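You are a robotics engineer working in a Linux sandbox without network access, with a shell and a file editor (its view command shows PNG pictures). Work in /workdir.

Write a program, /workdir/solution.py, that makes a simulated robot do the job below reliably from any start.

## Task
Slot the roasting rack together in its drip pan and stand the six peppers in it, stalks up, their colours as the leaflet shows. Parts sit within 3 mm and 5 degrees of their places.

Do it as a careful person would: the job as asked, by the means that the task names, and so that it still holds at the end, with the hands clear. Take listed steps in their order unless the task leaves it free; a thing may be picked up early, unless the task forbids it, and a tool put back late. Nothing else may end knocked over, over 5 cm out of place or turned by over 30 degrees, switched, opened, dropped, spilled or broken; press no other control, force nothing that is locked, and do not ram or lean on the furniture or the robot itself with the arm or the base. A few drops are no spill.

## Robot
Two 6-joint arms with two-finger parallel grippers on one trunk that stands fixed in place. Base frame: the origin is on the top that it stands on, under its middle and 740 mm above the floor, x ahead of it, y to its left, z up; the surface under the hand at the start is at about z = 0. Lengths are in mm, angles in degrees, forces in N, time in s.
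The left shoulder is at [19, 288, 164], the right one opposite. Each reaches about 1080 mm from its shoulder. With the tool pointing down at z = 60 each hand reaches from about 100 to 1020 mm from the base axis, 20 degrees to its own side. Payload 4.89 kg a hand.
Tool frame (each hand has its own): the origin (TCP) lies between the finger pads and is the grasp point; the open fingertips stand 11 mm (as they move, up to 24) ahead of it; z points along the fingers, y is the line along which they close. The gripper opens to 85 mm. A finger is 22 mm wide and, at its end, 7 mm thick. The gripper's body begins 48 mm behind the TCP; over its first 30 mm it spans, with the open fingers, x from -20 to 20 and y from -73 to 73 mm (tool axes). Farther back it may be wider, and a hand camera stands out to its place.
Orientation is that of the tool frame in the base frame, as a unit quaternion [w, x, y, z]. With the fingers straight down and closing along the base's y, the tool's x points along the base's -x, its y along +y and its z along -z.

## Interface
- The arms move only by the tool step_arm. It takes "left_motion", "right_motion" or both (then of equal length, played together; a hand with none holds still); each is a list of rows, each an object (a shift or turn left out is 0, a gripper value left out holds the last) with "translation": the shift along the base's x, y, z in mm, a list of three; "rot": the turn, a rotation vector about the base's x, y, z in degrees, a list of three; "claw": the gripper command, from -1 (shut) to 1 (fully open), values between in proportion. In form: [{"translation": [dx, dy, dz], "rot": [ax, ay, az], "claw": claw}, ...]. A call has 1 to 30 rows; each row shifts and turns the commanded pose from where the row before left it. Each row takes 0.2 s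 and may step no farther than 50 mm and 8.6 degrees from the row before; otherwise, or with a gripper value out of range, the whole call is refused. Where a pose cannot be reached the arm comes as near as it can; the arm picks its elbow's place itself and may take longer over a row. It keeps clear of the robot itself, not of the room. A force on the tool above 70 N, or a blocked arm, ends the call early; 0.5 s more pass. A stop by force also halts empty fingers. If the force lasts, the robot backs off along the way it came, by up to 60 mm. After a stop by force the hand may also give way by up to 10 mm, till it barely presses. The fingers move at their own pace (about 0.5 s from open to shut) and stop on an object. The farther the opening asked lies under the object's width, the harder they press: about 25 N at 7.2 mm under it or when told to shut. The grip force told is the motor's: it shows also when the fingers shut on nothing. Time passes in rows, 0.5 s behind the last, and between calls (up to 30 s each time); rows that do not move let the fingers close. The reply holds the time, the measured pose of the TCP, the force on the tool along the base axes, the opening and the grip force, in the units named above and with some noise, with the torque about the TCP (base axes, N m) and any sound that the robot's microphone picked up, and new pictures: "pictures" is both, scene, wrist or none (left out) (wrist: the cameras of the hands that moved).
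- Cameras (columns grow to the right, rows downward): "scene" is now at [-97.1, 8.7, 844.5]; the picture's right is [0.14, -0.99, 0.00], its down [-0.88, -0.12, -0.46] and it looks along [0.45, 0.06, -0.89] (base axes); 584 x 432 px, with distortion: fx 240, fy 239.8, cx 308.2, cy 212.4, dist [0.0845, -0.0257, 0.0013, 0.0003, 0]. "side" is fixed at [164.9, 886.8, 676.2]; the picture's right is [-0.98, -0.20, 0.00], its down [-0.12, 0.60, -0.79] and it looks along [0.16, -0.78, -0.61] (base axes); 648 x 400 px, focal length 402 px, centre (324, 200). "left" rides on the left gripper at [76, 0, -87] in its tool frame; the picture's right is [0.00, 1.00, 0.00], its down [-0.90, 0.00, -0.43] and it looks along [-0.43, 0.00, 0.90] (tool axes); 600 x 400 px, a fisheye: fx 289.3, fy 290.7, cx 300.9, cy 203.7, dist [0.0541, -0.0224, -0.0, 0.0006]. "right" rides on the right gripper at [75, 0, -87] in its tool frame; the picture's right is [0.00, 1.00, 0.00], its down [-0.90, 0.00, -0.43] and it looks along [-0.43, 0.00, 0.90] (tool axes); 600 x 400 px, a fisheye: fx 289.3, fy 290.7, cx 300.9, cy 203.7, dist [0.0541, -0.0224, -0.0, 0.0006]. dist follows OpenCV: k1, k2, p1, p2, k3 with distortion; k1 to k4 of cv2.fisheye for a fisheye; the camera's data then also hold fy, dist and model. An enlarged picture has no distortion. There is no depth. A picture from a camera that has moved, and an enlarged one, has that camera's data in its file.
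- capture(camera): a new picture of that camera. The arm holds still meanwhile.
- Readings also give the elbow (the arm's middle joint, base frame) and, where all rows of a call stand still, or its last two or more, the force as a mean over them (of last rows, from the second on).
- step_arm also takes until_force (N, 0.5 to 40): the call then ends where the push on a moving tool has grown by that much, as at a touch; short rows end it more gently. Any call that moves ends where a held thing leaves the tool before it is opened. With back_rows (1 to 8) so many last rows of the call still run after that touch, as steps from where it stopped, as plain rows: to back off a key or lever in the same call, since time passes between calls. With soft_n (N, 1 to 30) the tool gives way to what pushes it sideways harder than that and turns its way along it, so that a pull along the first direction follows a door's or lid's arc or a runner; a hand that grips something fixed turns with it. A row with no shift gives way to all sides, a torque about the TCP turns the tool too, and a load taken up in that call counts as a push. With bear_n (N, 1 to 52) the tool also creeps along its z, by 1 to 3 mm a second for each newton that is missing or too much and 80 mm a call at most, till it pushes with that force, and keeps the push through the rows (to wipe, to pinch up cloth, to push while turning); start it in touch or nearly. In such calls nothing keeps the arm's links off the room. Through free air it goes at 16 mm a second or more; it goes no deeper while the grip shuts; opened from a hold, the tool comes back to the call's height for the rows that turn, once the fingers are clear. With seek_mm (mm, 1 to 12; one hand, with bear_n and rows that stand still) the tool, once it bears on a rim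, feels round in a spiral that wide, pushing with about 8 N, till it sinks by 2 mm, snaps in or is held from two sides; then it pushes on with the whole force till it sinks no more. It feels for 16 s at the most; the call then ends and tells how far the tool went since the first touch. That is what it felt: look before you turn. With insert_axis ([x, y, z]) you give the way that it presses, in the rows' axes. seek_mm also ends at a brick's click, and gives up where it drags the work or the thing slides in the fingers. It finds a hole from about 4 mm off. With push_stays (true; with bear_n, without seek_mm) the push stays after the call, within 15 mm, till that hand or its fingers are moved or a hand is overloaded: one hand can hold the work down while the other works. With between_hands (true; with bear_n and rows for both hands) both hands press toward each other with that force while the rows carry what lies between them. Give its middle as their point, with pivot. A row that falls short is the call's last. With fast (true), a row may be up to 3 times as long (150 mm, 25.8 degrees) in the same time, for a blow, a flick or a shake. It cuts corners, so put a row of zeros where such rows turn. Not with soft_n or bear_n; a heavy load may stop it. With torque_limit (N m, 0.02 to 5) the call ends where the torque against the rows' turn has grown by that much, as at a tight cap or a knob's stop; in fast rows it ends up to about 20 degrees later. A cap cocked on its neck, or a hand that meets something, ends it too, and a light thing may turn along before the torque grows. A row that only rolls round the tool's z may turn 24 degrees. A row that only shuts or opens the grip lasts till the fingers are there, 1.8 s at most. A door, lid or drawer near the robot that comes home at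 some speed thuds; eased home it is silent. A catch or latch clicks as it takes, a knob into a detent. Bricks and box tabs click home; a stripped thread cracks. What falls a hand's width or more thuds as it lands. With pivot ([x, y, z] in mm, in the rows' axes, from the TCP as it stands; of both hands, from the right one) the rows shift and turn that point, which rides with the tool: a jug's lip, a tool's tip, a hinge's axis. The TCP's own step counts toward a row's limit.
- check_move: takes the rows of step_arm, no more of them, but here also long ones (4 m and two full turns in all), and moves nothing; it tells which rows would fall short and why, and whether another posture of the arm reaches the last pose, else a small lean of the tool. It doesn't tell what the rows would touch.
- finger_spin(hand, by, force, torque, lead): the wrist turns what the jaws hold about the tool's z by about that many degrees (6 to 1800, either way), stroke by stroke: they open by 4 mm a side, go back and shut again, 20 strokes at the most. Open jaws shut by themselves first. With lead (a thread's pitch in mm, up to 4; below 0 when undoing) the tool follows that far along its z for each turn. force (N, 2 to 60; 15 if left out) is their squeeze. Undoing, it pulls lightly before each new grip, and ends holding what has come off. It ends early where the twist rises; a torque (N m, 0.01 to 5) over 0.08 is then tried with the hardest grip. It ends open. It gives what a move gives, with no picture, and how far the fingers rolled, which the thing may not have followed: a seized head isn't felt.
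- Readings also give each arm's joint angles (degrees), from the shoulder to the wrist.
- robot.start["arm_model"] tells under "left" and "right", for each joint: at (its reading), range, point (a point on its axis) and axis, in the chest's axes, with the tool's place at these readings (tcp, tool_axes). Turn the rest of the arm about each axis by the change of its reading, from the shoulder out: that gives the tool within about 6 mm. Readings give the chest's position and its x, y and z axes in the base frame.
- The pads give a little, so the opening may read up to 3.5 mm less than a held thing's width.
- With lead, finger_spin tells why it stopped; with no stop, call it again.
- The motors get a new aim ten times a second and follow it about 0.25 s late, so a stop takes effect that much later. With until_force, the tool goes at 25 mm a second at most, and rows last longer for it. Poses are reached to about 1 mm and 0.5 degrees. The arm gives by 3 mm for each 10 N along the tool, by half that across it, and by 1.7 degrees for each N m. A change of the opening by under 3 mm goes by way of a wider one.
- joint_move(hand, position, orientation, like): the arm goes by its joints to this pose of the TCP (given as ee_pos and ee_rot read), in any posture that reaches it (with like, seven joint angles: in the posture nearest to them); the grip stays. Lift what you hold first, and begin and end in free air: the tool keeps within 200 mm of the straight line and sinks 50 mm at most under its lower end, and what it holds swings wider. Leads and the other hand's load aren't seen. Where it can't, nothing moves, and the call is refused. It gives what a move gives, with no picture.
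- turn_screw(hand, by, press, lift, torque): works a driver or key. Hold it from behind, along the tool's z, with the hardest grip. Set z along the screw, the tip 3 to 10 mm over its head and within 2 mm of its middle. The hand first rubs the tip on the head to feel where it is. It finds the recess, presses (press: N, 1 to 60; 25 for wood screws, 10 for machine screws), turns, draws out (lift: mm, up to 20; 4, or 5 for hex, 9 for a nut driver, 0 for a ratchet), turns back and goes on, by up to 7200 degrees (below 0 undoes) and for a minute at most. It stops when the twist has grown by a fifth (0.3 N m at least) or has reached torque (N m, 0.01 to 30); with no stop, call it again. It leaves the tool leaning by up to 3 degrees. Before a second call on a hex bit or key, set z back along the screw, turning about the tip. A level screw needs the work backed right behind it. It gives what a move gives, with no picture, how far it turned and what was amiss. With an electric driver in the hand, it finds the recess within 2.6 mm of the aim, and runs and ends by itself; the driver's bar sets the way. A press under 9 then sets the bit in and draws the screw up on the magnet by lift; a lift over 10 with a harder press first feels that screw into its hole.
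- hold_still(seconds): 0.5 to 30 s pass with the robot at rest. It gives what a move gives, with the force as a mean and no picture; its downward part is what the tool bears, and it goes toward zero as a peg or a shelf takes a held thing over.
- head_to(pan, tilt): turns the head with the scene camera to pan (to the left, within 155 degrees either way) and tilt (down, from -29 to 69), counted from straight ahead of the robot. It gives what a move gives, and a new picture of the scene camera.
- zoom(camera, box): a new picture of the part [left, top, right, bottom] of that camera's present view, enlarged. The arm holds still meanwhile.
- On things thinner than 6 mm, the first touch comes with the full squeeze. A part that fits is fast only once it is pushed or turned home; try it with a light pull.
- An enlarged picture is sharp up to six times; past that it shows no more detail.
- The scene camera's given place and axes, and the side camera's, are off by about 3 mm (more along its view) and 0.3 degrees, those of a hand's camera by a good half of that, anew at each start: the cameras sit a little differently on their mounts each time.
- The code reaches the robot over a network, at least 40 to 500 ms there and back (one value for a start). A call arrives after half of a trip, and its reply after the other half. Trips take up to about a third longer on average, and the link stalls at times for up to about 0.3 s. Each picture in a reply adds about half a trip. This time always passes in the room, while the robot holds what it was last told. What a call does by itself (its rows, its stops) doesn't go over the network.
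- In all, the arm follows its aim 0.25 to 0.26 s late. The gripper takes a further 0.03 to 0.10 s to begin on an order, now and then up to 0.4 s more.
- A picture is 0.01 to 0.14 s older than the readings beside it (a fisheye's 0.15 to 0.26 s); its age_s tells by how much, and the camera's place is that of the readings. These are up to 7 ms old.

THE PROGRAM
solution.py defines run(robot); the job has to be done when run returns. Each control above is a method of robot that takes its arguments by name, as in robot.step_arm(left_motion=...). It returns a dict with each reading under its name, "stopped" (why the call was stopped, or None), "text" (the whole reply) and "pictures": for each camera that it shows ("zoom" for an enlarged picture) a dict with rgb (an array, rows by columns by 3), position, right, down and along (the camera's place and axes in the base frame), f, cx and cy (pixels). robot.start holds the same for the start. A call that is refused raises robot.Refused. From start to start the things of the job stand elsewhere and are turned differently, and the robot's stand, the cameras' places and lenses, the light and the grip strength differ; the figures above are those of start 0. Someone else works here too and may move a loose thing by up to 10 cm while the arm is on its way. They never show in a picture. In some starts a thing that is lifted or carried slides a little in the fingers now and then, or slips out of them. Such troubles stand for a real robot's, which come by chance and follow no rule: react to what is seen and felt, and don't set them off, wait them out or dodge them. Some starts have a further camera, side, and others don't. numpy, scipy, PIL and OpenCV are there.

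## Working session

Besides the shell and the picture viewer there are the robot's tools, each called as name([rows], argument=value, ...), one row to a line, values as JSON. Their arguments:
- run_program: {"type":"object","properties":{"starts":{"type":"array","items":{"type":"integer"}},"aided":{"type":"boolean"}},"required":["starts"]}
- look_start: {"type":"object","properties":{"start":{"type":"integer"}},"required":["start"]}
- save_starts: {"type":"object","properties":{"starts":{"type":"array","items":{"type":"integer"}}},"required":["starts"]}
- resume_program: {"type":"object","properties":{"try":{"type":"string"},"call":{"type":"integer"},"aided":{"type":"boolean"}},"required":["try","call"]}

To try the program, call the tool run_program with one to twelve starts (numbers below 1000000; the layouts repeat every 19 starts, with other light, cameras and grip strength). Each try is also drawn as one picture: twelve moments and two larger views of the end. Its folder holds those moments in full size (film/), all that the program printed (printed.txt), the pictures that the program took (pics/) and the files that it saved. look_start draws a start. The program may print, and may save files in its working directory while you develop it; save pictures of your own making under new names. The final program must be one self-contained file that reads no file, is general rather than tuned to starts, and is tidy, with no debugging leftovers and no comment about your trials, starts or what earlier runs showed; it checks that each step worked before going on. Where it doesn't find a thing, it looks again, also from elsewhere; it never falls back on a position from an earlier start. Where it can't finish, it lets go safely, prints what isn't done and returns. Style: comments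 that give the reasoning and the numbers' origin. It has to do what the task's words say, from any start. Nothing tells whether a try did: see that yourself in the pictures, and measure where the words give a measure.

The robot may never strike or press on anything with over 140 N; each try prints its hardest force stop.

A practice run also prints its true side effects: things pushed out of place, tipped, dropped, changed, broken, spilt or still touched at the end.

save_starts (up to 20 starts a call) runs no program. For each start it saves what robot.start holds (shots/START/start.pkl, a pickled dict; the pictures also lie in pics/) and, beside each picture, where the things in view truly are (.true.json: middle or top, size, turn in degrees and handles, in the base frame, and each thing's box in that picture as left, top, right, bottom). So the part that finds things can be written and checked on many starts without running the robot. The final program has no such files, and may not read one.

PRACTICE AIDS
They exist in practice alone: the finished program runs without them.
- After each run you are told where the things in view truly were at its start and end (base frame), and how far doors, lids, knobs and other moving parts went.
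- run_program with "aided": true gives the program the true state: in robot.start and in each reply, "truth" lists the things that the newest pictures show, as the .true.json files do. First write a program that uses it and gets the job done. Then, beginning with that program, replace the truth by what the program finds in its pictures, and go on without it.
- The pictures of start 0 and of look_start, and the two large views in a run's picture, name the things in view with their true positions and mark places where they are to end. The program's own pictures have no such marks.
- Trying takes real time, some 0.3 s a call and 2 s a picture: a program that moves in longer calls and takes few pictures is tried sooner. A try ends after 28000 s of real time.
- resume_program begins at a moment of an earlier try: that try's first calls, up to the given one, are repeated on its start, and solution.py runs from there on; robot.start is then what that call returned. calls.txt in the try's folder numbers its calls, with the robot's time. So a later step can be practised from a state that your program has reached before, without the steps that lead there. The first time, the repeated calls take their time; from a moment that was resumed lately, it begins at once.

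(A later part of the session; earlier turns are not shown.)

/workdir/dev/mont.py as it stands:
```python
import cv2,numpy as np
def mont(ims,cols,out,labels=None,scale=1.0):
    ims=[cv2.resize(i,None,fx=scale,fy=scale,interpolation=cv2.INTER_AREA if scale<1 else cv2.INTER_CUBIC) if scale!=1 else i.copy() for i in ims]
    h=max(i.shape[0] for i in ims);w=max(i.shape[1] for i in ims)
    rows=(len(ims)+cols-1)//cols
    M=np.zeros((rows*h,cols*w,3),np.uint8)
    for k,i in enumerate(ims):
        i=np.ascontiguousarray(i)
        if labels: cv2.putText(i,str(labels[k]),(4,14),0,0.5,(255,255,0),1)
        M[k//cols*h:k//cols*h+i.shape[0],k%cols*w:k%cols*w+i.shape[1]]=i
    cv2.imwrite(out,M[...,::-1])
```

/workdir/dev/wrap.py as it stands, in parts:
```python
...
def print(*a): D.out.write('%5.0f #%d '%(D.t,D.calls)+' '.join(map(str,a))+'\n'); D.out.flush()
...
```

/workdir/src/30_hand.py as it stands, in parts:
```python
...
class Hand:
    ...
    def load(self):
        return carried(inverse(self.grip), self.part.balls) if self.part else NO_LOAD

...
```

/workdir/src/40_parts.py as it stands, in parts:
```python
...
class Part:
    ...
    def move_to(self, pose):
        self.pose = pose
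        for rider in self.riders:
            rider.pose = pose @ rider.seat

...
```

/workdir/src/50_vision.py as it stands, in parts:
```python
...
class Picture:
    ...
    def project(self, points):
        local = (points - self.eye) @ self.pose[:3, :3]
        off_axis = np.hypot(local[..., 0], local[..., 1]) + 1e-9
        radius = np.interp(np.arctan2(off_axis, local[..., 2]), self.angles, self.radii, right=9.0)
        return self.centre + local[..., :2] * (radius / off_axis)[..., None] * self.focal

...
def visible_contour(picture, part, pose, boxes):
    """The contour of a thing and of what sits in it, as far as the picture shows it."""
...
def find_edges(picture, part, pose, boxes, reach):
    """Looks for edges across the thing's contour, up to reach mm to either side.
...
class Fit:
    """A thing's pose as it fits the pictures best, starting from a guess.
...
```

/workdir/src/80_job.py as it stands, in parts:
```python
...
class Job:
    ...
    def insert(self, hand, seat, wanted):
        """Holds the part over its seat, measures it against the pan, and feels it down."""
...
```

```bash
cd /workdir && cat src/60_plan.py dev/wrap.py dev/build.sh dev/vis.py dev/truth.py
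```

```text
# --------------------------------------------------------------------------------------------
# Planning: which hand takes a part where, and how it gets to its seat
# --------------------------------------------------------------------------------------------

LIFT = 55.0  # takes a part out of its holder, or a pepper's tip out of its hole
HALF_FINGER = 11.0


class Grasp(NamedTuple):
    cost: float
    pose: np.ndarray  # of the tool, in the part's frame
    width: float  # of the part between the pads
    opening: float  # on the way in
    by_touch: bool = False  # whether the fingertips have to go right down to what it lies on


def tipped(tilt, width):
    """From the fingertips' foremost corner to the tool, leaning in the plane of the pads."""
    return (shift(z=-HALF_FINGER * abs(np.sin(np.radians(tilt)))) @ turn(y=tilt)
            @ shift(z=-fingertip(width)))


@functools.cache
def standard_grasps(kind):
    """The ways to hold a part that do not depend on how it lies, the best first.

    Steel is pinched by its faces: best deep, square and near the middle, where its weight has no
    lever. A pepper is taken at its widest, from the stalk's side, with the pads 7 mm past its axis."""
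    if kind == "pepper":
        return [Grasp(abs(slant - 45) / 3 + flip / 40,
                      shift(z=64) @ turn(y=slant) @ DOWN @ turn(z=flip) @ shift(z=-16), 31.5, 39.0)
                for slant in (45, 60, 75, 83) for flip in (0, 180)]
    offsets, tips, tilts = {
        "end": ((0, 17, 34, 52), (36.0,), (0, 20, 40)),
        "rail": ((0, 15, 30, 45, 60, 75, 88, 98), (5.0, 15.5), (0, 15, 30, 40, 50, 60)),
        "plate": ((0,), (PLATE_THICKNESS + 2,), (0, 15, 30))}[kind]
    sides = [np.eye(4)] + [shift(z=SOLIDS[kind][0][2][1]) @ turn(y=180)] * (kind != "plate")
    own, grasps = Part(kind).boxes(np.eye(4)), []
    for x, tip, tilt, flip, side in itertools.product(
            {sign * x for x in offsets for sign in (1, -1)}, tips,
            {sign * tilt for tilt in tilts for sign in (1, -1)}, (0, 180), sides):
        pose = side @ shift(x, 0, tip) @ DOWN @ turn(z=flip) @ tipped(tilt, SHEET)
        lever = abs(apply(pose, [0, 0, 14])[0])
        balls = carried(pose, gripper_balls(24))
        if lever < 103 and (box_distance(balls[:, :3], own) - balls[:, 3]).min() > 1:
            grasps.append(Grasp(0.6 * lever + 0.4 * abs(tilt) + 0.8 * (tip - tips[0]), pose, 5.0, 24.0))
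    return sorted(grasps, key=lambda grasp: grasp.cost)


def clamps(part, boxes):
    """The ways to take a sheet that lies flat or leans low: across its width, from above."""
    if part.kind not in ("end", "rail") or abs(part.pose[2, 1]) < 0.6:
        return
    along = part.pose[:3, 0]
    across = unit(np.cross(UP, along))
    offsets = (33,) if part.kind == "end" else (0, 20, 40, 55, 68, 78, 98)
    for x in {sign * x for x in offsets for sign in (1, -1)}:
        corners = apply(part.pose, [(x, y, z) for y in (-2, 2) for z in SOLIDS[part.kind][0][2]])
        width, centre, lowest = np.ptp(corners @ across), corners.mean(0), corners[corners[:, 2].argmin()]
        low_boxes = [(pose, half) for pose, half in boxes if pose[2, 3] < lowest[2] + 3]
        support = ground(corners.mean(0, keepdims=True) * 0.1 + lowest * 0.9, low_boxes)[0]
        edge = support if lowest[2] < support + 3 else lowest[2]
        opening = min(width + 14, FULL_OPENING)
        fingers = centre + np.outer([-1, 1, -1, 1], across) * np.repeat([width, opening + 14], 2)[:, None] / 2
        centre[2] = max(ground(fingers, low_boxes).max() + 1.5, edge - 6)
        if centre[2] > edge + 2.5:  # the pads would pass over its edge
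            continue
        for tilt, flip in itertools.product((0, 15, -15, 30, -30, 45, -45), (0, 180)):
            tool = frame(centre, np.cross(across, along), along) @ turn(z=flip) @ tipped(tilt, width)
            yield Grasp(20 + 0.4 * abs(x) + abs(tilt), inverse(part.pose) @ tool, width, opening,
                        centre[2] > edge - 5)


def side_by_side(first, second):
    """Whether two hands can hold a sheet like this, and either can come and go."""
    pairs = (first, second), (backed(first, APPROACH), second), (first, backed(second, APPROACH))
    return first[:3, 2] @ second[:3, 2] > -0.6 and all(hands_clearance(*pair) > 4 for pair in pairs)


# Where a sheet may be handed over, with z pointing up between the two hands; the squarest first.
MEETINGS = np.array([
    shift(*point) @ turn(z=z + 90) @ turn(x, y)
    for point in itertools.product((220, 300, 380), range(-200, 401, 100), (140, 200))
    for x, y, z in sorted(itertools.product((0, 25, -25), (0, 25, -25), range(-90, 91, 30)), key=np.linalg.norm)])


class Pick(NamedTuple):
    cost: float
    hand: Hand
    pose: np.ndarray  # of the part, as one of its look-alikes
    grasp: Grasp


class Planner:
    """Plans for one part and one seat, with the other things where they now are."""

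    def __init__(self, hands, part, seat, boxes, homes):
        self.hands, self.part, self.seat, self.boxes, self.homes = hands, part, seat, boxes, homes
        self.hover = ENTRY[part.kind] + HOVER
        self.known = {}

    def placing(self, hand, grip, opening):
        """The seat's look-alike that suits this grip best, after its cost; or None."""
        key = hand.side, grip.tobytes()
            options = []
            for seat in self.part.alike(self.seat):
                place = seat @ grip
                room = hand.reaches([place, raised(place, self.hover)], self.boxes, opening)
                if room > 0:
                    room = min(room, hand.reaches([place, backed(place, APPROACH)], self.boxes, opening))
                if room > 0:
                    joints = solve_all(hand.side, [place])[0]
                    near_limit = np.maximum(12 - np.minimum(joints - JOINT_LOW, JOINT_HIGH - joints), 0).sum()
                    options.append((3 * max(7 - room, 0) + near_limit + np.abs(joints - hand.joints).sum() / 40, seat))
            self.known[key] = min(options, key=lambda option: option[0], default=None)

    def picks(self, pose):
        """The ways to pick the part up from this pose, roughly the best first."""
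        part, options = self.part, []
        for same in part.alike(pose) if part.colour else [pose]:
            for grasp in standard_grasps(part.kind) + list(clamps(part, self.boxes)):
                tool = same @ grasp.pose
                if tool[2, 2] < -0.3:
                    options.append((grasp.cost + 40 * abs(tool[2, 1]), same, grasp, tool))
        for cost, same, grasp, tool in sorted(options, key=lambda option: option[0]):
            for hand in self.hands:
                room = hand.reaches([tool], self.boxes, grasp.width)
                if room > 0:
                    way = [backed(tool, APPROACH), tool, raised(tool, LIFT)]
                    room = min(room, hand.reaches(way, self.boxes, grasp.opening))
                if room > 0:
                    yield Pick(cost + 3 * max(2.5 - room, 0), hand, same, grasp)

    def direct(self, pose):
        """The best pick after which the same hand can seat the part, or None."""
        best = None
        for pick in self.picks(pose):
            if best and pick.cost > best.cost - 8:
                break
            placing = self.placing(pick.hand, pick.grasp.pose, pick.grasp.opening)
            if placing and (not best or pick.cost + placing[0] < best.cost):
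                best = pick._replace(cost=pick.cost + placing[0])
        return best

    def indirect(self, pose):
        """The best pick after which the part can be handed over or laid down better, or None."""
        picks = list(itertools.islice(self.picks(pose), 40))
        ways = [lambda pick: self.hand_over(pick.hand, pick.grasp.pose, False),
                lambda pick: self.hand_over(pick.hand, pick.grasp.pose, True),
                lambda pick: self.better_place(pick.hand, pick.grasp.pose, pick.grasp.opening)]
        return next((pick for way in ways for pick in picks if way(pick) is not None), None)

    def free_places(self, hand, grip, opening):
        """The poses in which the hand can lay the part where such a part lay before, nearest first."""
        part = self.part
        for home in sorted(self.homes, key=lambda home: np.linalg.norm(part.middle(home) - part.middle())):
            for yaw in (0, 180, 30, 150, -30, -150, 90, -90) if part.colour else (0,):
                pose = about(part.middle(home), turn(z=yaw)) @ home
                balls = carried(raised(pose, 4.0 if part.colour else 16.0), part.balls)
                if (box_distance(balls[:, :3], self.boxes) - balls[:, 3]).min() < 1:
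                    continue
                for same in sorted(part.alike(pose), key=lambda same: (same @ grip)[2, 2])[:2]:
                    tool = same @ grip
                    if hand.reaches([raised(tool, LIFT), tool, backed(tool, APPROACH)], self.boxes, opening) > 0:
                        yield same
                        break

    def better_place(self, hand, grip, opening):
        """A free place from which the part can go straight to its seat, or None."""
        return next((pose for pose in self.free_places(hand, grip, opening) if self.direct(pose)), None)

    def takeovers(self, giver, grip, and_back):
        """The grasps that leave room for the giver's and lead to the seat; if need be, by way of
        handing the part back."""
        for grasp in standard_grasps(self.part.kind):
            if not side_by_side(grip, grasp.pose):
                continue
            if self.placing(giver.other, grasp.pose, grasp.opening):
                yield grasp
            elif and_back and grasp.cost > 25 and next(self.takeovers(giver.other, grasp.pose, False), None):
                yield grasp

    def can_meet(self, giver, grip, grasp, pose, margin):
        give, take = pose @ grip, pose @ grasp.pose
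        joints = solve_all(giver.side, [give]), solve_all(giver.other.side, [take])
        return (np.isfinite(joints).all()
                and giver.other.reaches([take, backed(take, APPROACH)], self.boxes, 40, other=joints[0]) > margin
                and giver.reaches([give, backed(give, APPROACH)], self.boxes, 45, other=joints[1]) > margin
                and giver.reaches([give], self.boxes, 45, carried(inverse(grip), self.part.balls)) > margin)

    def hand_over(self, giver, grip, and_back):
        """A pose of a sheet at which the other hand can take it, and that hand's grasp; or None.

        The hands meet low and near to where the part is, each coming down from its own side."""
        if self.part.kind not in ("end", "rail"):
            return None
        away = np.linalg.norm(MEETINGS[:, :3, 3] - self.part.middle() * [1, 1, 0], axis=1)
        meetings = MEETINGS[np.argsort(away, kind="stable")]
        for grasp in itertools.islice(self.takeovers(giver, grip, and_back), 0, 16, 2):
            wrists = backed(grip, 150)[:3, 3], backed(grasp.pose, 150)[:3, 3]
            poses = meetings @ inverse(frame(self.part.middle(np.eye(4)), -grip[:3, 2] - grasp.pose[:3, 2],
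                                             (wrists[1] - wrists[0]) * MIRROR[giver.side][1]))
            poses = poses[((poses @ grip)[:, 2, 2] < 0.1) & ((poses @ grasp.pose)[:, 2, 2] < 0.1)]
            give, take = solve_all(giver.side, poses @ grip), solve_all(giver.other.side, poses @ grasp.pose)
            fine = np.flatnonzero(np.isfinite(give + take).all(1))
            arms = skeleton(giver.side, give[fine])[1], skeleton(giver.other.side, take[fine])[1]
            for pose in poses[fine[np.minimum(body_clearance(*arms), body_clearance(*arms[::-1])) > 3]][:150]:
                balls = carried(pose, self.part.balls)[:, :3]
                if (min(box_distance(balls, self.boxes).min(), balls[:, 2].min()) > 40
                        and self.can_meet(giver, grip, grasp, pose, 3.0)):
                    return pose, grasp
        return None


# ======== development wrapper: logs only ========
import pickle,time,traceback,os,sys
np.set_printoptions(precision=1,suppress=True,linewidth=200,floatmode='fixed')
class D:
    out=None; t=0; calls=0; truth=[]; pics=[]; fits=[]; states=[]; cpu0=0; known={}; moves=[]
def print(*a): D.out.write('%5.0f #%d '%(D.t,D.calls)+' '.join(map(str,a))+'\n'); D.out.flush()
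NAMES={'pan':'drip pan','end':'rack end','rail':'rack rail','plate':'holed plate','leaflet':'roasting rack leaflet'}
CEN=dict(end=(0,0,41),rail=(0,0,16),plate=(0,0,14),pepper=(0,0,47.5),pan=(0,0,12.5),leaflet=(0,96,133))
def terr(part,pose,truth=None):
    c=apply(pose,CEN.get(part.kind,(0,0,11.5))); T=[t for t in (truth or D.truth) if t['name']==NAMES.get(part.kind,part.name)]
    if not T: return 'at %s'%c
    t=min(T,key=lambda t:np.linalg.norm(t['centre']-c)); e=c-t['centre']
    y=(heading(pose)-t['yaw']+90)%180-90 if not part.colour else (np.degrees(np.arctan2(pose[1,2],pose[0,2]))-t['yaw']+180)%360-180 if t['tilt']>30 else 0
    return '%serr%s yaw%.1f lean%.1f/%d'%('!!' if np.linalg.norm(e)>2.5 else '',e,y,lean(pose),t['tilt'])
class Proxy:
    def __init__(s,r): s.r=r; s.start=r.start; s.Refused=r.Refused
    def __getattr__(s,n):
        def f(**k):
            D.calls+=1; r=getattr(s.r,n)(**k); D.t=r.get('time_s',D.t); D.last=r
            if n=='step_arm':
                side='left' if 'left_motion' in k else 'right'
                D.moves.append((D.calls,D.t,side,len(k[side+'_motion']),k.get('until_force'),r[side+'_ee_pos'],r[side+'_width'],r[side+'_wrist_force'],r['stopped']))
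                if r['stopped'] and 'until_force' not in k: print('   STOP',r['stopped'][:160],r[side+'_ee_pos'],r[side+'_wrist_force'])
                snd=[l for l in r['text'].split('\n') if 'sound' in l.lower() or 'thud' in l.lower()]
                if snd: print('   SOUND',snd[0][:120])
            elif r.get('truth'): D.truth=r['truth']
            return r
        return f
def wrap(cls,name,after=None,before=None):
    f=getattr(cls,name)
    def g(*a,**k):
        b=before(*a,**k) if before else None
        r=f(*a,**k)
        if after: after(r,b,*a,**k)
        return r
    setattr(cls,name,g)
def _photo(r,b,s,hand=None,target=None):
    r.id=len(D.pics); r.truth=D.last.get('truth') or []
    D.pics.append(dict(call=D.calls,t=D.t,cam='zoom' if target is not None else hand.side if hand else 'scene',side=hand.side if hand else 'scene',balls=r.robot_balls.astype('f4'),mount=hand.mount if hand else None,truth=r.truth))
wrap(Workshop,'photograph',_photo)
def _fit(r,b,s,part,guess,free,pictures,boxes):
    s.no=len(D.fits); s.truth=[t for p in pictures for t in p.truth]; D.fit=s
    D.fits.append(dict(call=D.calls,kind=part.kind,colour=part.colour,riders=[(q.kind,q.colour,q.seat) for q in part.riders],guess=guess,free=free,pics=[(p.id,p.pose,p.slack) for p in pictures],boxes=boxes,pose=s.pose,support=s.support,seen=s.seen,by=sys._getframe(2).f_code.co_name+'<'+sys._getframe(3).f_code.co_name))
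    by=D.fits[-1]['by']
    if by.split('<')[0] in('sits',) or by.endswith('<take') or (by.endswith('<follow_pan') and (s.support<.52 or not part.within(s.pose,1,.5))) or (by.endswith('<locate') and s.support>.3):
        who=by.replace('fit_loosely<','').split('<')[0]
        print('     fit%d %s %s s%.2f n%d moved%s %s'%(s.no,who,part.name,s.support,s.seen,part.middle(s.pose)-part.middle(guess),terr(part,s.pose,s.truth)))
wrap(Fit,'__init__',_fit)
_measure=Workshop.measure
def measure(s,h,pictures):
    n=len(D.fits); old=h.part.pose
    try: _measure(s,h,pictures)
    finally:
        k=max(range(n,len(D.fits)),key=lambda k:D.fits[k]['support']); f=D.fits[k]; p=h.part
        print('     fit%d(%d) measure %s s%.2f n%d moved%s %.1fdeg %s'%(k,len(D.fits)-n,p.name,f['support'],f['seen'],p.middle(f['pose'])-p.middle(old),apart(old,p.nearest(f['pose'],old))[1],terr(p,f['pose'],[t for q in pictures for t in q.truth])))
Workshop.measure=measure
wrap(Hand,'creep',lambda r,b,h,way,goal,ds:print('     creep',r,*difference(way(goal,ds[-1]),h.pose)))
def _found(r,b,s,parts,pictures,level):
    for p in parts:
        f=[f for f in D.fits[b:] if f['pose'] is p.pose]
        print('  found',p.name,'s%.2f n%d'%(f[0]['support'],f[0]['seen']) if f else '',terr(p,p.pose,[t for q in pictures for t in q.truth]) if p.pose is not None else 'NONE !!')
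wrap(Workshop,'find',_found,lambda *a:len(D.fits))
wrap(Workshop,'find_boards',lambda r,b,s,pics:[print('  board',p.name,terr(p,p.pose,[t for q in pics for t in q.truth]) if p.pose is not None else None) for p in s.boards])
wrap(Workshop,'read_leaflet',lambda r,b,s:print('  colours',r))
wrap(Workshop,'locate',lambda r,b,s,p:print('  located',p.name,r,terr(p,p.pose) if r else ''),lambda s,p:print('  locate',p.name))
wrap(Workshop,'take_view',lambda r,b,s,h,p,v,*a:r or print('  NO VIEW',h.side,p.mean(0),v))
_cal=calibrate
def calibrate(pan,views,boxes):
    r=_cal(pan,views,boxes); print('  calibrated',r[1],[len(v) for v in views],terr(pan,pan.pose)); return r
wrap(Job,'take',lambda r,b,s,h,p,pose,g:print('   gripped w=%.1f'%h.opening),lambda s,h,p,pose,g:print(' take',p.name,h.side,'cost %.0f'%g.cost,'at',p.middle(),'tip',apply(g.pose,[0,0,22]),'dir',g.pose[:3,2]*10,'touch'*int(g.by_touch),'cpu %.0f'%time.process_time()))
for n in('insert','hand_over','lay_down','put_down'): wrap(Job,n,None,lambda s,h,*a,n=n:print(' '+n,h.side,h.part.name))
wrap(Job,'lower',lambda r,b,s,h,seat:print('   lower',r,'height %.1f w=%.1f'%(s.height(h.part,seat),h.opening)))
wrap(Hand,'feel',lambda r,b,h,goal,force,step:r and print('     touch f%.0f short %.1f'%(force,apart(h.pose,goal)[0]),D.last[h.side+'_wrist_force']))
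wrap(Job,'accept',lambda r,b,s,p,seat,pics:print(' ==> accept',p.name,r))
def snapshot(job):
    s=job.shop; A=[s.leaflet,s.pan]+s.boards+s.pieces
    seat=lambda p:None if p.seat is None else [q is p.seat for q in SEATS[p.kind]].index(True)
    D.states.append(dict(call=D.calls,t=D.t,parts=[(p.kind,p.colour,p.pose,p.last_seen,seat(p)) for p in A],colours=s.colours,homes=s.homes,hands=[(h.mount,A.index(h.part) if h.part else None,h.grip,h.aim) for h in s.hands]))
wrap(Job,'advance',None,lambda s,*a:snapshot(s))
wrap(Job,'inspect',None,lambda s,*a:(snapshot(s),print(' inspect')))
RESUME=None
def restore(job,st):
    s=job.shop; s.pieces=[Part(k,c) for k,c,*_ in st['parts'][4:]]; A=[s.leaflet,s.pan]+s.boards+s.pieces
    for p,(k,c,pose,last,seat) in zip(A,st['parts']):
        p.pose,p.last_seen=pose,last
        if seat is not None: p.seat=SEATS[k][seat]; s.pan.riders.append(p)
    s.colours,s.homes=st['colours'],st['homes']
    for h,(m,i,g,aim) in zip(s.hands,st['hands']): h.mount,h.part,h.grip,h.aim=m,None if i is None else A[i],g,aim
if_resume=lambda r,b,job,robot:RESUME and restore(job,RESUME['state'])
wrap(Job,'__init__',if_resume)
_run=run
def run(robot):
    D.out=open('log.txt','w'); P=Proxy(robot)
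    if RESUME:
        D.calls=RESUME['state']['call']; P.start=dict(P.hold_still(seconds=0.5)); P.start['pictures']={c:P.capture(camera=c)['pictures'][c] for c in('scene','left','right')}
    try:
        _run(P)
        T=P.capture(camera='scene').get('truth') or []
        pan=[t for t in T if t['name']=='drip pan']
        if pan:
            F=inverse(shift(*pan[0]['centre'][:2])@turn(z=pan[0]['yaw']))
            print('FINAL',*['%s%s/%d'%(t['name'].replace('rack ','')[:4],apply(F,t['centre']).round().astype(int),t['tilt']) for t in T if t['name'].endswith(('pepper','end','rail','plate'))])
    except Exception: print('CRASH',traceback.format_exc())
    finally:
        print('cpu %.0f'%time.process_time()); pickle.dump(dict(pics=D.pics,fits=D.fits,states=D.states,moves=D.moves),open('log.pkl','wb'))
#!/bin/bash
# build.sh [run call]  -> solution.py with the logging wrapper (and a saved state to resume from)
cd /workdir; cat src/[0-9]*.py dev/wrap.py > solution.py
if [ -n "$1" ]; then python3 - "$1" "$2" <<'P'
import pickle,sys,glob,base64
L=pickle.load(open(glob.glob(f'/workdir/runs/{sys.argv[1]}*/log.pkl')[0],'rb'))
st=[s for s in L['states'] if s['call']<=int(sys.argv[2])][-1]; print('resume at call',st['call'])
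open('/workdir/solution.py','a').write("import base64\nRESUME=pickle.loads(base64.b64decode(%r))\n"%base64.b64encode(pickle.dumps(dict(state=st))))
P
fi
python3 -c "exec(open('/workdir/solution.py').read())"
import pickle,glob,time,sys,json
sys.path.insert(0,'/workdir/dev')
from mont import mont
for f in sorted(glob.glob('/workdir/src/[0-9]*.py')): exec(compile(open(f).read(),f,'exec'))
np.set_printoptions(precision=2,suppress=True,linewidth=200)
exec(open('/workdir/dev/truth.py').read())
def load(r): return pickle.load(open(glob.glob(f'/workdir/runs/{r}*/log.pkl')[0],'rb'))
def picture(l,mount=None):
    B=[np.zeros((0,4))]
    if l['hand']!='scene': B.append(carried(l['pose'],gripper_balls(round(min(85,l['opening'])))))
    for k,q in l.get('joints',{}).items(): B.append(arm_balls(k,q,skeleton(k,q)[0][0],85))
    if 'holder' in l: B.append(arm_balls(*l['holder']))
    return Picture(l['pic'],np.vstack(B),mount)
def draw(pic,items,boxes=(),scale=1.0,gamma=0.8,crop=False):
    im=np.clip(255*(pic.rgb/255)**gamma,0,255).astype(np.uint8); im=cv2.resize(im,None,fx=scale,fy=scale,interpolation=cv2.INTER_CUBIC); A=[]
    for part,pose,col in items:
        p,d,o,t,_=visible_contour(pic,part,pose,boxes); uv=(pic.project(p)+.5)*scale-.5; A.append(uv)
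        for (u,v),tt in zip(uv,t): cv2.circle(im,(int(u*16),int(v*16)),14,col if tt else (255,0,255),-1,cv2.LINE_AA,4)
    if crop and sum(map(len,A)):
        A=np.vstack(A); a=np.maximum(A.min(0)-25,0).astype(int); b=(A.max(0)+25).astype(int); im=im[a[1]:b[1],a[0]:b[0]]
    return im
RUNS=['013_start21','013_start41','014_start26','014_start28','014_start31','014_start36','014_start43']
KINDS={'drip pan':'pan','rack end':'end','rack rail':'rail','holed plate':'plate','pepper board':'pepper board','rack board':'rack board'}
CENTRE=dict(end=41,rail=16,plate=14,pepper=47.5,pan=12.5)
def mk(kind,pose,colour=None):
    p=Part(kind,colour); p.pose=pose; return p
def true_part(t):
    n=t['name']; c=np.array(t['centre'],float)
    if n.endswith('pepper'): return mk('pepper',shift(*c)@turn(z=t['yaw'])@turn(y=t['tilt'])@shift(z=-47.5),n.split()[0])
    if 'leaflet' in n: return mk('leaflet',shift(*c[:2],0)@turn(z=t['yaw'])@shift(0,-96,0))
    if n not in KINDS: return None
    k=KINDS[n]; z=c[2]-CENTRE[k] if k in('end','rail','plate') else 0
    return mk(k,shift(c[0],c[1],z)@turn(z=t['yaw']))
def true_parts(l): return [p for p in map(true_part,l['truth']) if p]
```

```bash
cd /workdir && ls runs/017_start0 runs/017_start0/pics | head -30; cat runs/017_start0/pics/$(ls runs/017_start0/pics | grep json | sed -n 8p); echo; head -c 600 runs/017_start0/calls.txt; for s in 0 2 9 12; do grep -n -i "colours\|leaflet" runs/017_start$s/log.txt; done; sed -n 1,140p runs/017_start0/log.txt | cut -c1-170
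```

```text
runs/017_start0:
calls.txt
film
film.png
log.pkl
log.txt
pics
printed.txt
solution.py

runs/017_start0/pics:
000_left.json
000_left.png
000_right.json
000_right.png
000_scene.json
000_scene.png
000_side.json
000_side.png
004_scene.json
004_scene.png
005_left.json
005_left.png
006_right.json
006_right.png
007_zoom.json
007_zoom.png
012_zoom.json
012_zoom.png
018_left.json
{"position": [-97.1, 8.7, 844.5], "right": [0.1379, -0.9905, 0.0], "down": [-0.8798, -0.1225, -0.4592], "along": [0.4549, 0.0633, -0.8883], "f": 1059.7, "cx": 196.8, "cy": 433.8, "age_s": 0.03}
1 3.8 s step_arm
2 7.0 s step_arm
3 7.3 s capture
4 7.7 s capture
5 8.1 s capture
6 12.9 s zoom
7 17.7 s step_arm
8 18.8 s step_arm
9 19.1 s zoom
10 23.7 s step_arm
11 31.0 s step_arm
12 32.2 s step_arm
13 33.3 s step_arm
14 33.6 s capture
15 40.8 s step_arm
16 41.9 s step_arm
17 42.1 s capture
18 49.2 s step_arm
19 50.3 s step_arm
20 50.6 s capture
21 53.9 s step_arm
22 55.1 s step_arm
23 55.3 s capture
24 60.1 s step_arm
25 61.2 s step_arm
26 61.5 s capture
27 66.3 s step_arm
28 73.6 s step_arm
29 74.9 s step_arm
30 76.1 s step_arm
31 76.3 s capture
32 83.8 s step_arm
33 89.3 s step_arm
34 91:    7 #5   found leaflet s0.58 n396 at [612.4 134.3 133.0]
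3:   19 #9   colours ['green', 'yellow', 'red', 'red', 'yellow', 'green']
1:    7 #5   found leaflet s0.53 n370 at [551.4 222.8 133.0]
3:   33 #16   colours None
1:    7 #5   found leaflet s0.58 n383 at [613.6 188.7 133.0]
3:   36 #16   colours None
1:    7 #5   found leaflet s0.58 n386 at [536.0 154.5 133.0]
3:   35 #16   colours None
    7 #5   found leaflet s0.58 n396 at [612.4 134.3 133.0]
    7 #5   found pan s0.80 n400 !!err[-1.6 -2.3 -0.5] yaw-0.4 lean0.0/0
   19 #9   colours ['green', 'yellow', 'red', 'red', 'yellow', 'green']
  109 #44   calibrated 5 [5, 5] err[-0.7 -1.0 -0.5] yaw-0.5 lean0.0/0
  148 #59   found plate s0.71 n1630 err[-0.6 -1.2  0.2] yaw-0.0 lean0.3/0
  148 #59   found end s0.70 n354 err[-0.5 -1.0 -0.1] yaw-0.2 lean0.3/0
  148 #59   found end s0.69 n387 err[-0.3 -0.9 -0.0] yaw-0.2 lean0.2/0
  148 #59   found rail s0.62 n481 err[-0.2  0.3 -0.1] yaw-0.1 lean1.2/0
  148 #59   found rail s0.51 n540 err[ 0.2 -0.5 -0.1] yaw-0.1 lean0.7/0
  148 #59   found red pepper s0.76 n183 err[-1.5 -0.8 -1.3] yaw-0.1 lean83.2/83
  148 #59   found yellow pepper s0.70 n178 err[-0.5 -1.0 -1.2] yaw-0.7 lean83.7/83
  148 #59   found green pepper s0.63 n163 !!err[-1.5 -0.8 -1.9] yaw-0.2 lean83.9/83
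  148 #59   found red pepper s0.73 n176 !!err[-1.4 -1.7 -1.9] yaw-0.7 lean84.1/83
  148 #59   found yellow pepper s0.61 n189 !!err[-2.6 -1.6 -2.0] yaw0.0 lean84.3/83
  148 #59   found green pepper s0.61 n197 err[-1.5 -1.2 -1.5] yaw-0.3 lean83.4/83
  148 #59   board rack board err[ 0.3 -1.4  0.5] yaw0.0 lean0.0/0
  148 #59   board pepper board err[-1.4 -0.5 -0.5] yaw-0.1 lean0.0/0
  148 #59  take end left cost 0 at [339.7 -60.9  51.0] tip [ 0.0  0.0 38.4] dir [  0.0   0.0 -10.0]  cpu 37
  185 #64      fit75 take end s0.64 n244 moved[ 0.7  0.5 -0.1] err[ 0.4 -0.4 -0.1] yaw-0.3 lean0.3/0
  193 #68      creep False [-0.1  1.1  0.7] [-0.1 -0.0  0.1]
  195 #69    gripped w=4.1
  197 #70  insert left end
  207 #76      fit78(1) measure end s0.57 n270 moved[-0.4 -0.4 -1.6] 0.3deg err[ 0.2 -0.6 -0.8] yaw0.2 lean0.2/0
  215 #81      creep False [-0.5 -0.4 -0.5] [-0.1  0.0  0.0]
  217 #82      touch f4 short 20.2 [-0.1, -0.2, -0.6]
  218 #85      fit81(1) measure end s0.60 n254 moved[-0.3 -0.2  0.2] 0.2deg err[-0.5 -0.8 -0.9] yaw-0.5 lean0.4/0
  218 #85    lower False height 18.1 w=4.1
  226 #91      creep False [ 0.2 -0.0  0.3] [-0.3  0.4 -0.0]
  230 #92      touch f4 short 12.8 [0.6, 0.0, -0.3]
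  231 #95      fit84(1) measure end s0.61 n250 moved[0.6 0.0 0.1] 0.1deg err[-0.6 -1.0 -0.8] yaw-0.5 lean0.5/0
  235 #96      touch f4 short 2.0 [-0.7, 0.4, 0.7]
  236 #99      fit87(1) measure end s0.59 n242 moved[-0.4 -0.1  0.1] 0.2deg err[ 0.1 -0.9 -0.4] yaw-0.5 lean0.2/0
  236 #99    lower True height -0.4 w=4.1
  244 #105      fit90 sits end s0.68 n287 moved[ 0.0  0.1 -0.5] err[ 0.1 -0.9 -0.5] yaw-0.6 lean0.2/0
  244 #105  ==> accept end True
  250 #106  take end left cost 0 at [ 339.5 -108.0   50.9] tip [ 0.0  0.0 38.4] dir [  0.0   0.0 -10.0]  cpu 43
  260 #111      fit91 take end s0.70 n244 moved[-0.1  1.1 -0.1] err[-0.6  0.0 -0.1] yaw-0.3 lean0.2/0
  268 #115      creep False [-0.1  0.6 -0.3] [0.1 0.1 0.0]
  269 #116    gripped w=3.9
  272 #117  insert left end
  285 #123      fit94(1) measure end s0.58 n272 moved[ 0.3 -0.1 -0.7] 0.2deg err[ 0.1  0.0 -0.8] yaw-0.6 lean0.3/0
  293 #128      creep False [-0.6 -0.2  0.3] [-0.2 -0.0  0.4]
  295 #129      touch f4 short 21.2 [0.1, 0.3, -0.6]
  296 #132      fit97(1) measure end s0.62 n253 moved[ 0.1 -0.2 -0.5] 0.2deg err[-0.2  0.2 -1.6] yaw-0.1 lean0.2/0
  301 #133      touch f4 short 3.2 [0.6, 0.9, -1.6]
  303 #136      fit100(1) measure end s0.69 n244 moved[-0.0 -0.1  0.2] 0.1deg err[-0.1 -0.8 -1.2] yaw-0.5 lean0.2/0
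  303 #136    lower True height 0.8 w=3.9
  311 #142      fit103 sits end s0.75 n283 moved[ 0.3  0.1 -1.0] err[-0.3 -0.8 -1.0] yaw-0.5 lean0.2/0
  311 #142  ==> accept end True
  317 #143  take rail right cost 8 at [275.8 401.3  25.9] tip [ 0.0  0.0 17.9] dir [  0.0   0.0 -10.0]  cpu 49
  327 #148      fit104 take rail s0.78 n168 moved[-0.8 -0.7  0.0] err[-1.0 -0.4 -0.1] yaw0.0 lean1.5/0
  335 #152      creep False [0.7 0.7 0.2] [-0.2  0.3  0.0]
  336 #153    gripped w=4.0
  339 #154  insert right rail
  354 #161      fit107(1) measure rail s0.73 n244 moved[-0.4  0.0 -0.5] 0.3deg err[-0.6 -0.7 -0.6] yaw0.3 lean1.0/1
  362 #166      creep False [-0.0 -0.5 -0.1] [-0.0 -0.3 -0.2]
  371 #168      touch f4 short 2.3 [0.2, 1.4, 0.1]
  372 #171      fit110(1) measure rail s0.76 n186 moved[-0.3 -0.1  0.1] 0.3deg err[-0.4 -0.4 -0.5] yaw0.3 lean0.1/0
  372 #171    lower True height -0.5 w=4.0
  380 #177      fit113 sits rail s0.86 n209 moved[-0.4  0.1 -0.6] err[-1.2 -0.4 -0.6] yaw-0.6 lean1.5/0
  380 #177  ==> accept rail True
  390 #179  take rail right cost 17 at [228.2 404.5  25.9] tip [-15.0   0.0  17.9] dir [  0.0   0.0 -10.0]  cpu 54
  395 #183      fit114 take rail s0.78 n172 moved[-1.1 -1.2 -0.1] err[-0.9 -1.7 -0.1] yaw0.0 lean0.8/0
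  402 #187      creep False [0.8 0.7 0.3] [-0.2 -0.2  0.2]
  404 #188    gripped w=3.8
  406 #189  insert right rail
  422 #195      fit117(1) measure rail s0.59 n244 moved[-0.2 -0.2 -0.8] 0.2deg err[-0.6 -1.5 -0.3] yaw-0.2 lean0.4/1
  429 #200      creep False [-0.4 -0.1  0.5] [-0.1 -0.2 -0.3]
  437 #202      touch f4 short 2.6 [-0.6, -0.3, 1.1]
  438 #205      fit120(1) measure rail s0.71 n183 moved[-0.1 -0.3 -0.0] 0.1deg err[-0.8 -1.6 -0.2] yaw-0.5 lean0.1/0
  438 #205    lower True height -0.2 w=3.8
  447 #211      fit123 sits rail s0.79 n206 moved[ 0.1 -0.0 -0.1] err[-0.6 -1.5 -0.1] yaw-0.5 lean2.2/0
  447 #211  ==> accept rail True
  454 #212  take plate left cost 0 at [377.5 393.8  13.2] tip [0.0 0.0 7.4] dir [  0.0   0.0 -10.0]  cpu 61
  461 #216      fit124 take plate s0.69 n755 moved[0.1 0.9 0.4] err[-0.4 -0.2  0.7] yaw-0.1 lean0.2/0
  469 #220      creep False [-0.0  0.1 -0.0] [-0.0 -0.2  0.2]
  471 #221    gripped w=6.1
  473 #222  insert left plate
  490 #229      fit127(1) measure plate s0.68 n830 moved[ 0.0 -0.2  0.0] 0.3deg err[-0.6  0.2  1.1] yaw-0.3 lean0.2/0
  498 #234      creep False [-1.1 -0.2 -0.4] [-0.4  0.3  0.0]
  503 #235      touch f4 short 2.6 [-0.3, 0.8, -1.1]
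  504 #238      fit128 follow_pan pan s0.43 n312 moved[-0.9 -0.3  0.0] err[-1.6 -1.2 -0.5] yaw-0.3 lean0.0/0
  504 #238 Setback: the pan is not where it was.
  510 #241   locate pan
  510 #241   NO VIEW right [340.3 106.0   0.0] ((), 85, 260)
  521 #247      fit135 locate pan s0.58 n1038 moved[-0.6 -0.1  0.0] err[-1.4 -1.1 -0.5] yaw-0.4 lean0.0/0
  521 #247   NO VIEW right [339.6 105.9   5.0] ((), 85, 260)
  539 #253      fit142 locate pan s0.58 n1003 moved[0.0 0.3 0.0] err[-1.3 -0.8 -0.5] yaw-0.4 lean0.0/0
  539 #253   board rack board err[-0.5 -1.3  0.5] yaw0.1 lean0.0/0
  539 #253   board pepper board err[-1.6 -0.9 -0.5] yaw-0.2 lean0.0/0
  539 #253   located pan True err[-1.3 -0.8 -0.5] yaw-0.4 lean0.0/0
  539 #253  insert left plate
  558 #261      fit147(1) measure plate s0.69 n830 moved[ 0.0  0.2 -0.1] 0.3deg err[-0.5 -0.5  0.7] yaw-0.4 lean0.4/0
  566 #266      creep False [0.5 0.2 0.3] [ 0.0 -0.0 -0.1]
  571 #267      touch f4 short 2.7 [-0.3, -0.6, -2.2]
  572 #270      fit148 follow_pan pan s0.47 n312 moved[-0.4  0.2  0.0] err[-1.8 -0.6 -0.5] yaw-0.5 lean0.0/0
  572 #270      fit150(1) measure plate s0.70 n741 moved[-0.1 -0.5 -0.4] 0.1deg err[-0.5 -0.0  0.5] yaw-0.4 lean0.1/0
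  572 #270    lower True height 0.5 w=6.1
  581 #276      fit151 follow_pan pan s0.50 n422 moved[0.1 0.2 0.0] err[-1.2 -0.6 -0.5] yaw-0.5 lean0.0/0
  581 #276      fit153 sits plate s0.71 n839 moved[-0.5 -0.4  0.5] err[-0.9 -0.2  0.5] yaw-0.4 lean0.1/0
  581 #276  ==> accept plate True
  593 #278  take yellow pepper left cost 0 at [ 281.5 -171.0   22.8] tip [-4.2  0.0 59.8] dir [-7.1  0.0 -7.1]  cpu 81
  599 #282      fit154 take yellow pepper s0.70 n250 moved[-1.4  1.3  0.7] err[-1.9  0.4 -0.5] yaw-1.4 lean82.4/84
  607 #286      creep False [-0.2  0.4 -0.1] [ 0.2 -0.2  0.2]
  609 #287    gripped w=31.8
  611 #288  insert left yellow pepper
  628 #294      fit155 follow_pan pan s0.41 n1699 moved[-0.3 -0.4  0.0] err[-1.6 -1.2 -0.5] yaw-0.4 lean0.0/0
  628 #294 Setback: the pan is not where it was.
  633 #296   locate pan
  657 #306      fit161 locate pan s0.39 n3100 moved[-0.5 -0.5  0.0] err[-1.8 -1.3 -0.5] yaw-0.4 lean0.0/0
  701 #317      fit170 locate pan s0.38 n3023 moved[0.0 0.0 0.0] err[-1.8 -1.2 -0.5] yaw-0.4 lean0.0/0
  733 #328      fit171 locate pan s0.38 n3032 moved[-0.0 -0.1  0.0] err[-1.9 -1.4 -0.5] yaw-0.4 lean0.0/0
  749 #335      fit177 locate pan s0.37 n542 moved[-1.4 -1.1  0.0] !!err[-2.8 -1.9 -0.5] yaw-0.3 lean0.0/0
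  780 #345      fit186 locate pan s0.37 n3042 moved[1.0 0.7 0.0] err[-1.8 -1.2 -0.5] yaw-0.4 lean0.0/0
  792 #351      fit192 locate pan s0.40 n1822 moved[-0.1 -0.3  0.0] err[-1.5 -1.1 -0.5] yaw-0.3 lean0.0/0
  825 #361      fit201 locate pan s0.37 n3054 moved[-0.5 -0.2  0.0] err[-1.9 -1.4 -0.5] yaw-0.4 lean0.0/0
  842 #368      fit207 locate pan s0.43 n1952 moved[-1.1 -0.6  0.0] !!err[-2.4 -1.4 -0.5] yaw-0.4 lean0.0/0
  878 #378      fit216 locate pan s0.37 n3071 moved[0.4 0.3 0.0] err[-2.0 -1.2 -0.5] yaw-0.4 lean0.0/0
  911 #389      fit217 locate pan s0.38 n3063 moved[0.5 0.0 0.0] err[-1.9 -1.4 -0.5] yaw-0.4 lean0.0/0
  926 #395      fit223 locate pan s0.39 n539 moved[ 0.9 -1.4  0.0] err[-0.4 -2.2 -0.5] yaw0.0 lean0.0/0
  957 #405      fit232 locate pan s0.37 n3063 moved[-1.5  0.6  0.0] err[-1.9 -1.5 -0.5] yaw-0.4 lean0.0/0
  957 #405   NO VIEW right [450.0 650.0   0.0] ((), 88, 400)
  957 #405   NO VIEW right [450.0 650.0   0.0] ((0,), 55, 330)
  957 #405   located pan False 
  957 #405 Setback: the pan is nowhere to be seen.
  957 #405   locate pan
  989 #416      fit238 locate pan s0.40 n3050 moved[-0.6 -0.5  0.0] err[-1.9 -1.3 -0.5] yaw-0.4 lean0.0/0
 1031 #427      fit247 locate pan s0.38 n3031 moved[ 0.0 -0.1  0.0] err[-1.9 -1.4 -0.5] yaw-0.4 lean0.0/0
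 1063 #438      fit248 locate pan s0.38 n3057 moved[-0.0 -0.0  0.0] err[-1.9 -1.3 -0.5] yaw-0.4 lean0.0/0
 1078 #445      fit254 locate pan s0.36 n552 moved[-1.5 -1.0  0.0] !!err[-2.8 -1.8 -0.5] yaw-0.4 lean0.0/0
 1110 #455      fit263 locate pan s0.38 n3062 moved[1.0 0.6 0.0] err[-1.9 -1.2 -0.5] yaw-0.4 lean0.0/0
 1122 #461      fit269 locate pan s0.40 n1809 moved[-0.2 -0.4  0.0] err[-1.5 -1.2 -0.5] yaw-0.3 lean0.0/0
 1154 #471      fit278 locate pan s0.37 n3047 moved[-0.4 -0.2  0.0] err[-1.9 -1.4 -0.5] yaw-0.4 lean0.0/0
 1172 #478      fit284 locate pan s0.44 n1944 moved[-1.1 -0.7  0.0] !!err[-2.5 -1.5 -0.5] yaw-0.4 lean0.0/0
 1207 #488      fit293 locate pan s0.37 n3047 moved[0.7 0.3 0.0] err[-1.8 -1.2 -0.5] yaw-0.4 lean0.0/0
 1239 #499      fit294 locate pan s0.38 n3050 moved[0.7 0.3 0.0] err[-1.8 -1.2 -0.5] yaw-0.4 lean0.0/0
 1254 #505      fit300 locate pan s0.39 n561 moved[ 1.1 -1.8  0.0] !!err[-0.3 -2.6 -0.5] yaw0.0 lean0.0/0
 1283 #515      fit309 locate pan s0.38 n3056 moved[-1.7  1.2  0.0] !!err[-2.0 -1.4 -0.5] yaw-0.4 lean0.0/0
 1283 #515   NO VIEW right [450.0 650.0   0.0] ((), 88, 400)
 1283 #515   NO VIEW right [450.0 650.0   0.0] ((0,), 55, 330)
```

```bash
cd /workdir && cat > dev/rp.py <<'E'
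# replay of logged pictures and fits
import pickle,glob,time,sys,json,os
from PIL import Image
sys.path.insert(0,'/workdir/dev')
from mont import mont
for f in sorted(glob.glob('/workdir/src/[0-9]*.py')): exec(compile(open(f).read(),f,'exec'))
np.set_printoptions(precision=2,suppress=True,linewidth=200)
class Run:
    def __init__(s,r):
        s.dir=glob.glob(f'/workdir/runs/{r}')[0]; s.L=pickle.load(open(s.dir+'/log.pkl','rb'))
        fs=sorted((f for f in glob.glob(s.dir+'/pics/*.json') if not f.endswith('.true.json')),key=lambda f:int(os.path.basename(f).split('_')[0]))
        s.files=[f for f in fs if not os.path.basename(f).startswith('000_')]
    def pic(s,i,pose=None,slack=None):
        l=s.L['pics'][i]; off=s.L.get('off',0)
        f=s.files[i+off]; assert l['cam'] in os.path.basename(f),(f,l['cam'],l['call'])
        d=json.load(open(f)); d['rgb']=np.array(Image.open(f[:-4]+'png').convert('RGB'))
        p=Picture(d,l['balls'].astype(float),l['mount']); p.id=i; p.truth=l['truth']; p.file=f
        if pose is not None: p.pose,p.slack=pose,slack
        return p
    def setup(s,n):
        f=s.L['fits'][n]; part=Part(f['kind'],f['colour']); part.pose=f['guess']
        for k,c,seat in f['riders']:
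            q=Part(k,c); q.seat=seat; part.riders.append(q)
        part.move_to(f['guess'])
        return f,part,[s.pic(*a) for a in f['pics']]
    def refit(s,n):
        f,part,pics=s.setup(n); return Fit(part,f['guess'],f['free'],pics,f['boxes'])
def draw(pic,part,pose,boxes=(),scale=1.0,gamma=0.8,crop=True):
    im=np.clip(255*(pic.rgb/255)**gamma,0,255).astype(np.uint8); im=cv2.resize(im,None,fx=scale,fy=scale,interpolation=cv2.INTER_CUBIC)
    p,d,o,t,_=visible_contour(pic,part,pose,boxes)
    if not len(p): return im
    lev,places,w,pix,t=find_edges(pic,part,pose,boxes,2.5)
    m=(w*np.exp(-.5*(places/np.hypot(.5,.6*pix)[:,None])**2)).max(1)/np.where(t,1,.7)
    uv=(pic.project(p)+.5)*scale-.5
    for (u,v),tt,mm in zip(uv,t,m): cv2.circle(im,(int(u*16),int(v*16)),18 if tt else 12,(0,255,0) if mm>.45 else (255,0,0) if tt else (255,0,255),-1,cv2.LINE_AA,4)
    if crop:
        a=np.maximum(uv.min(0)-25,0).astype(int); b=(uv.max(0)+25).astype(int); im=im[a[1]:b[1],a[0]:b[0]]
    return im
def row(ims,h=None):
    h=h or max(i.shape[0] for i in ims)
    return np.hstack([cv2.resize(i,(int(i.shape[1]*h/i.shape[0]),h),interpolation=cv2.INTER_AREA if i.shape[0]>h else cv2.INTER_CUBIC) for i in ims])
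def stack(rows):
    w=max(r.shape[1] for r in rows); return np.vstack([np.pad(r,((0,0),(0,w-r.shape[1]),(0,0))) for r in rows])
def save(im,name='/tmp/o.png'): Image.fromarray(im).save(name)
def showfits(R,ns,h=420,redo=False):
    rows=[]
    for n in ns:
        f,part,pics=R.setup(n); pose=f['pose']; sup=f['support']
        if redo: F=Fit(part,f['guess'],f['free'],pics,f['boxes']); pose=F.pose; sup=F.support
        print(n,f['by'],part.name,'s%.2f -> %.2f'%(f['support'],sup),f['seen'])
        rows.append(row([draw(p,part,pose,f['boxes'],2.0) for p in pics],h))
    save(stack(rows))
if __name__=='__main__':
    showfits(Run(sys.argv[1]),[int(a) for a in sys.argv[2:]],redo=True)
E
python3 dev/rp.py 017_start0 128 155 161
```

```text
128 fit_loosely<follow_pan pan s0.43 -> 0.43 312
155 fit_loosely<follow_pan pan s0.41 -> 0.41 1699
161 fit_loosely<locate pan s0.39 -> 0.39 3100
```

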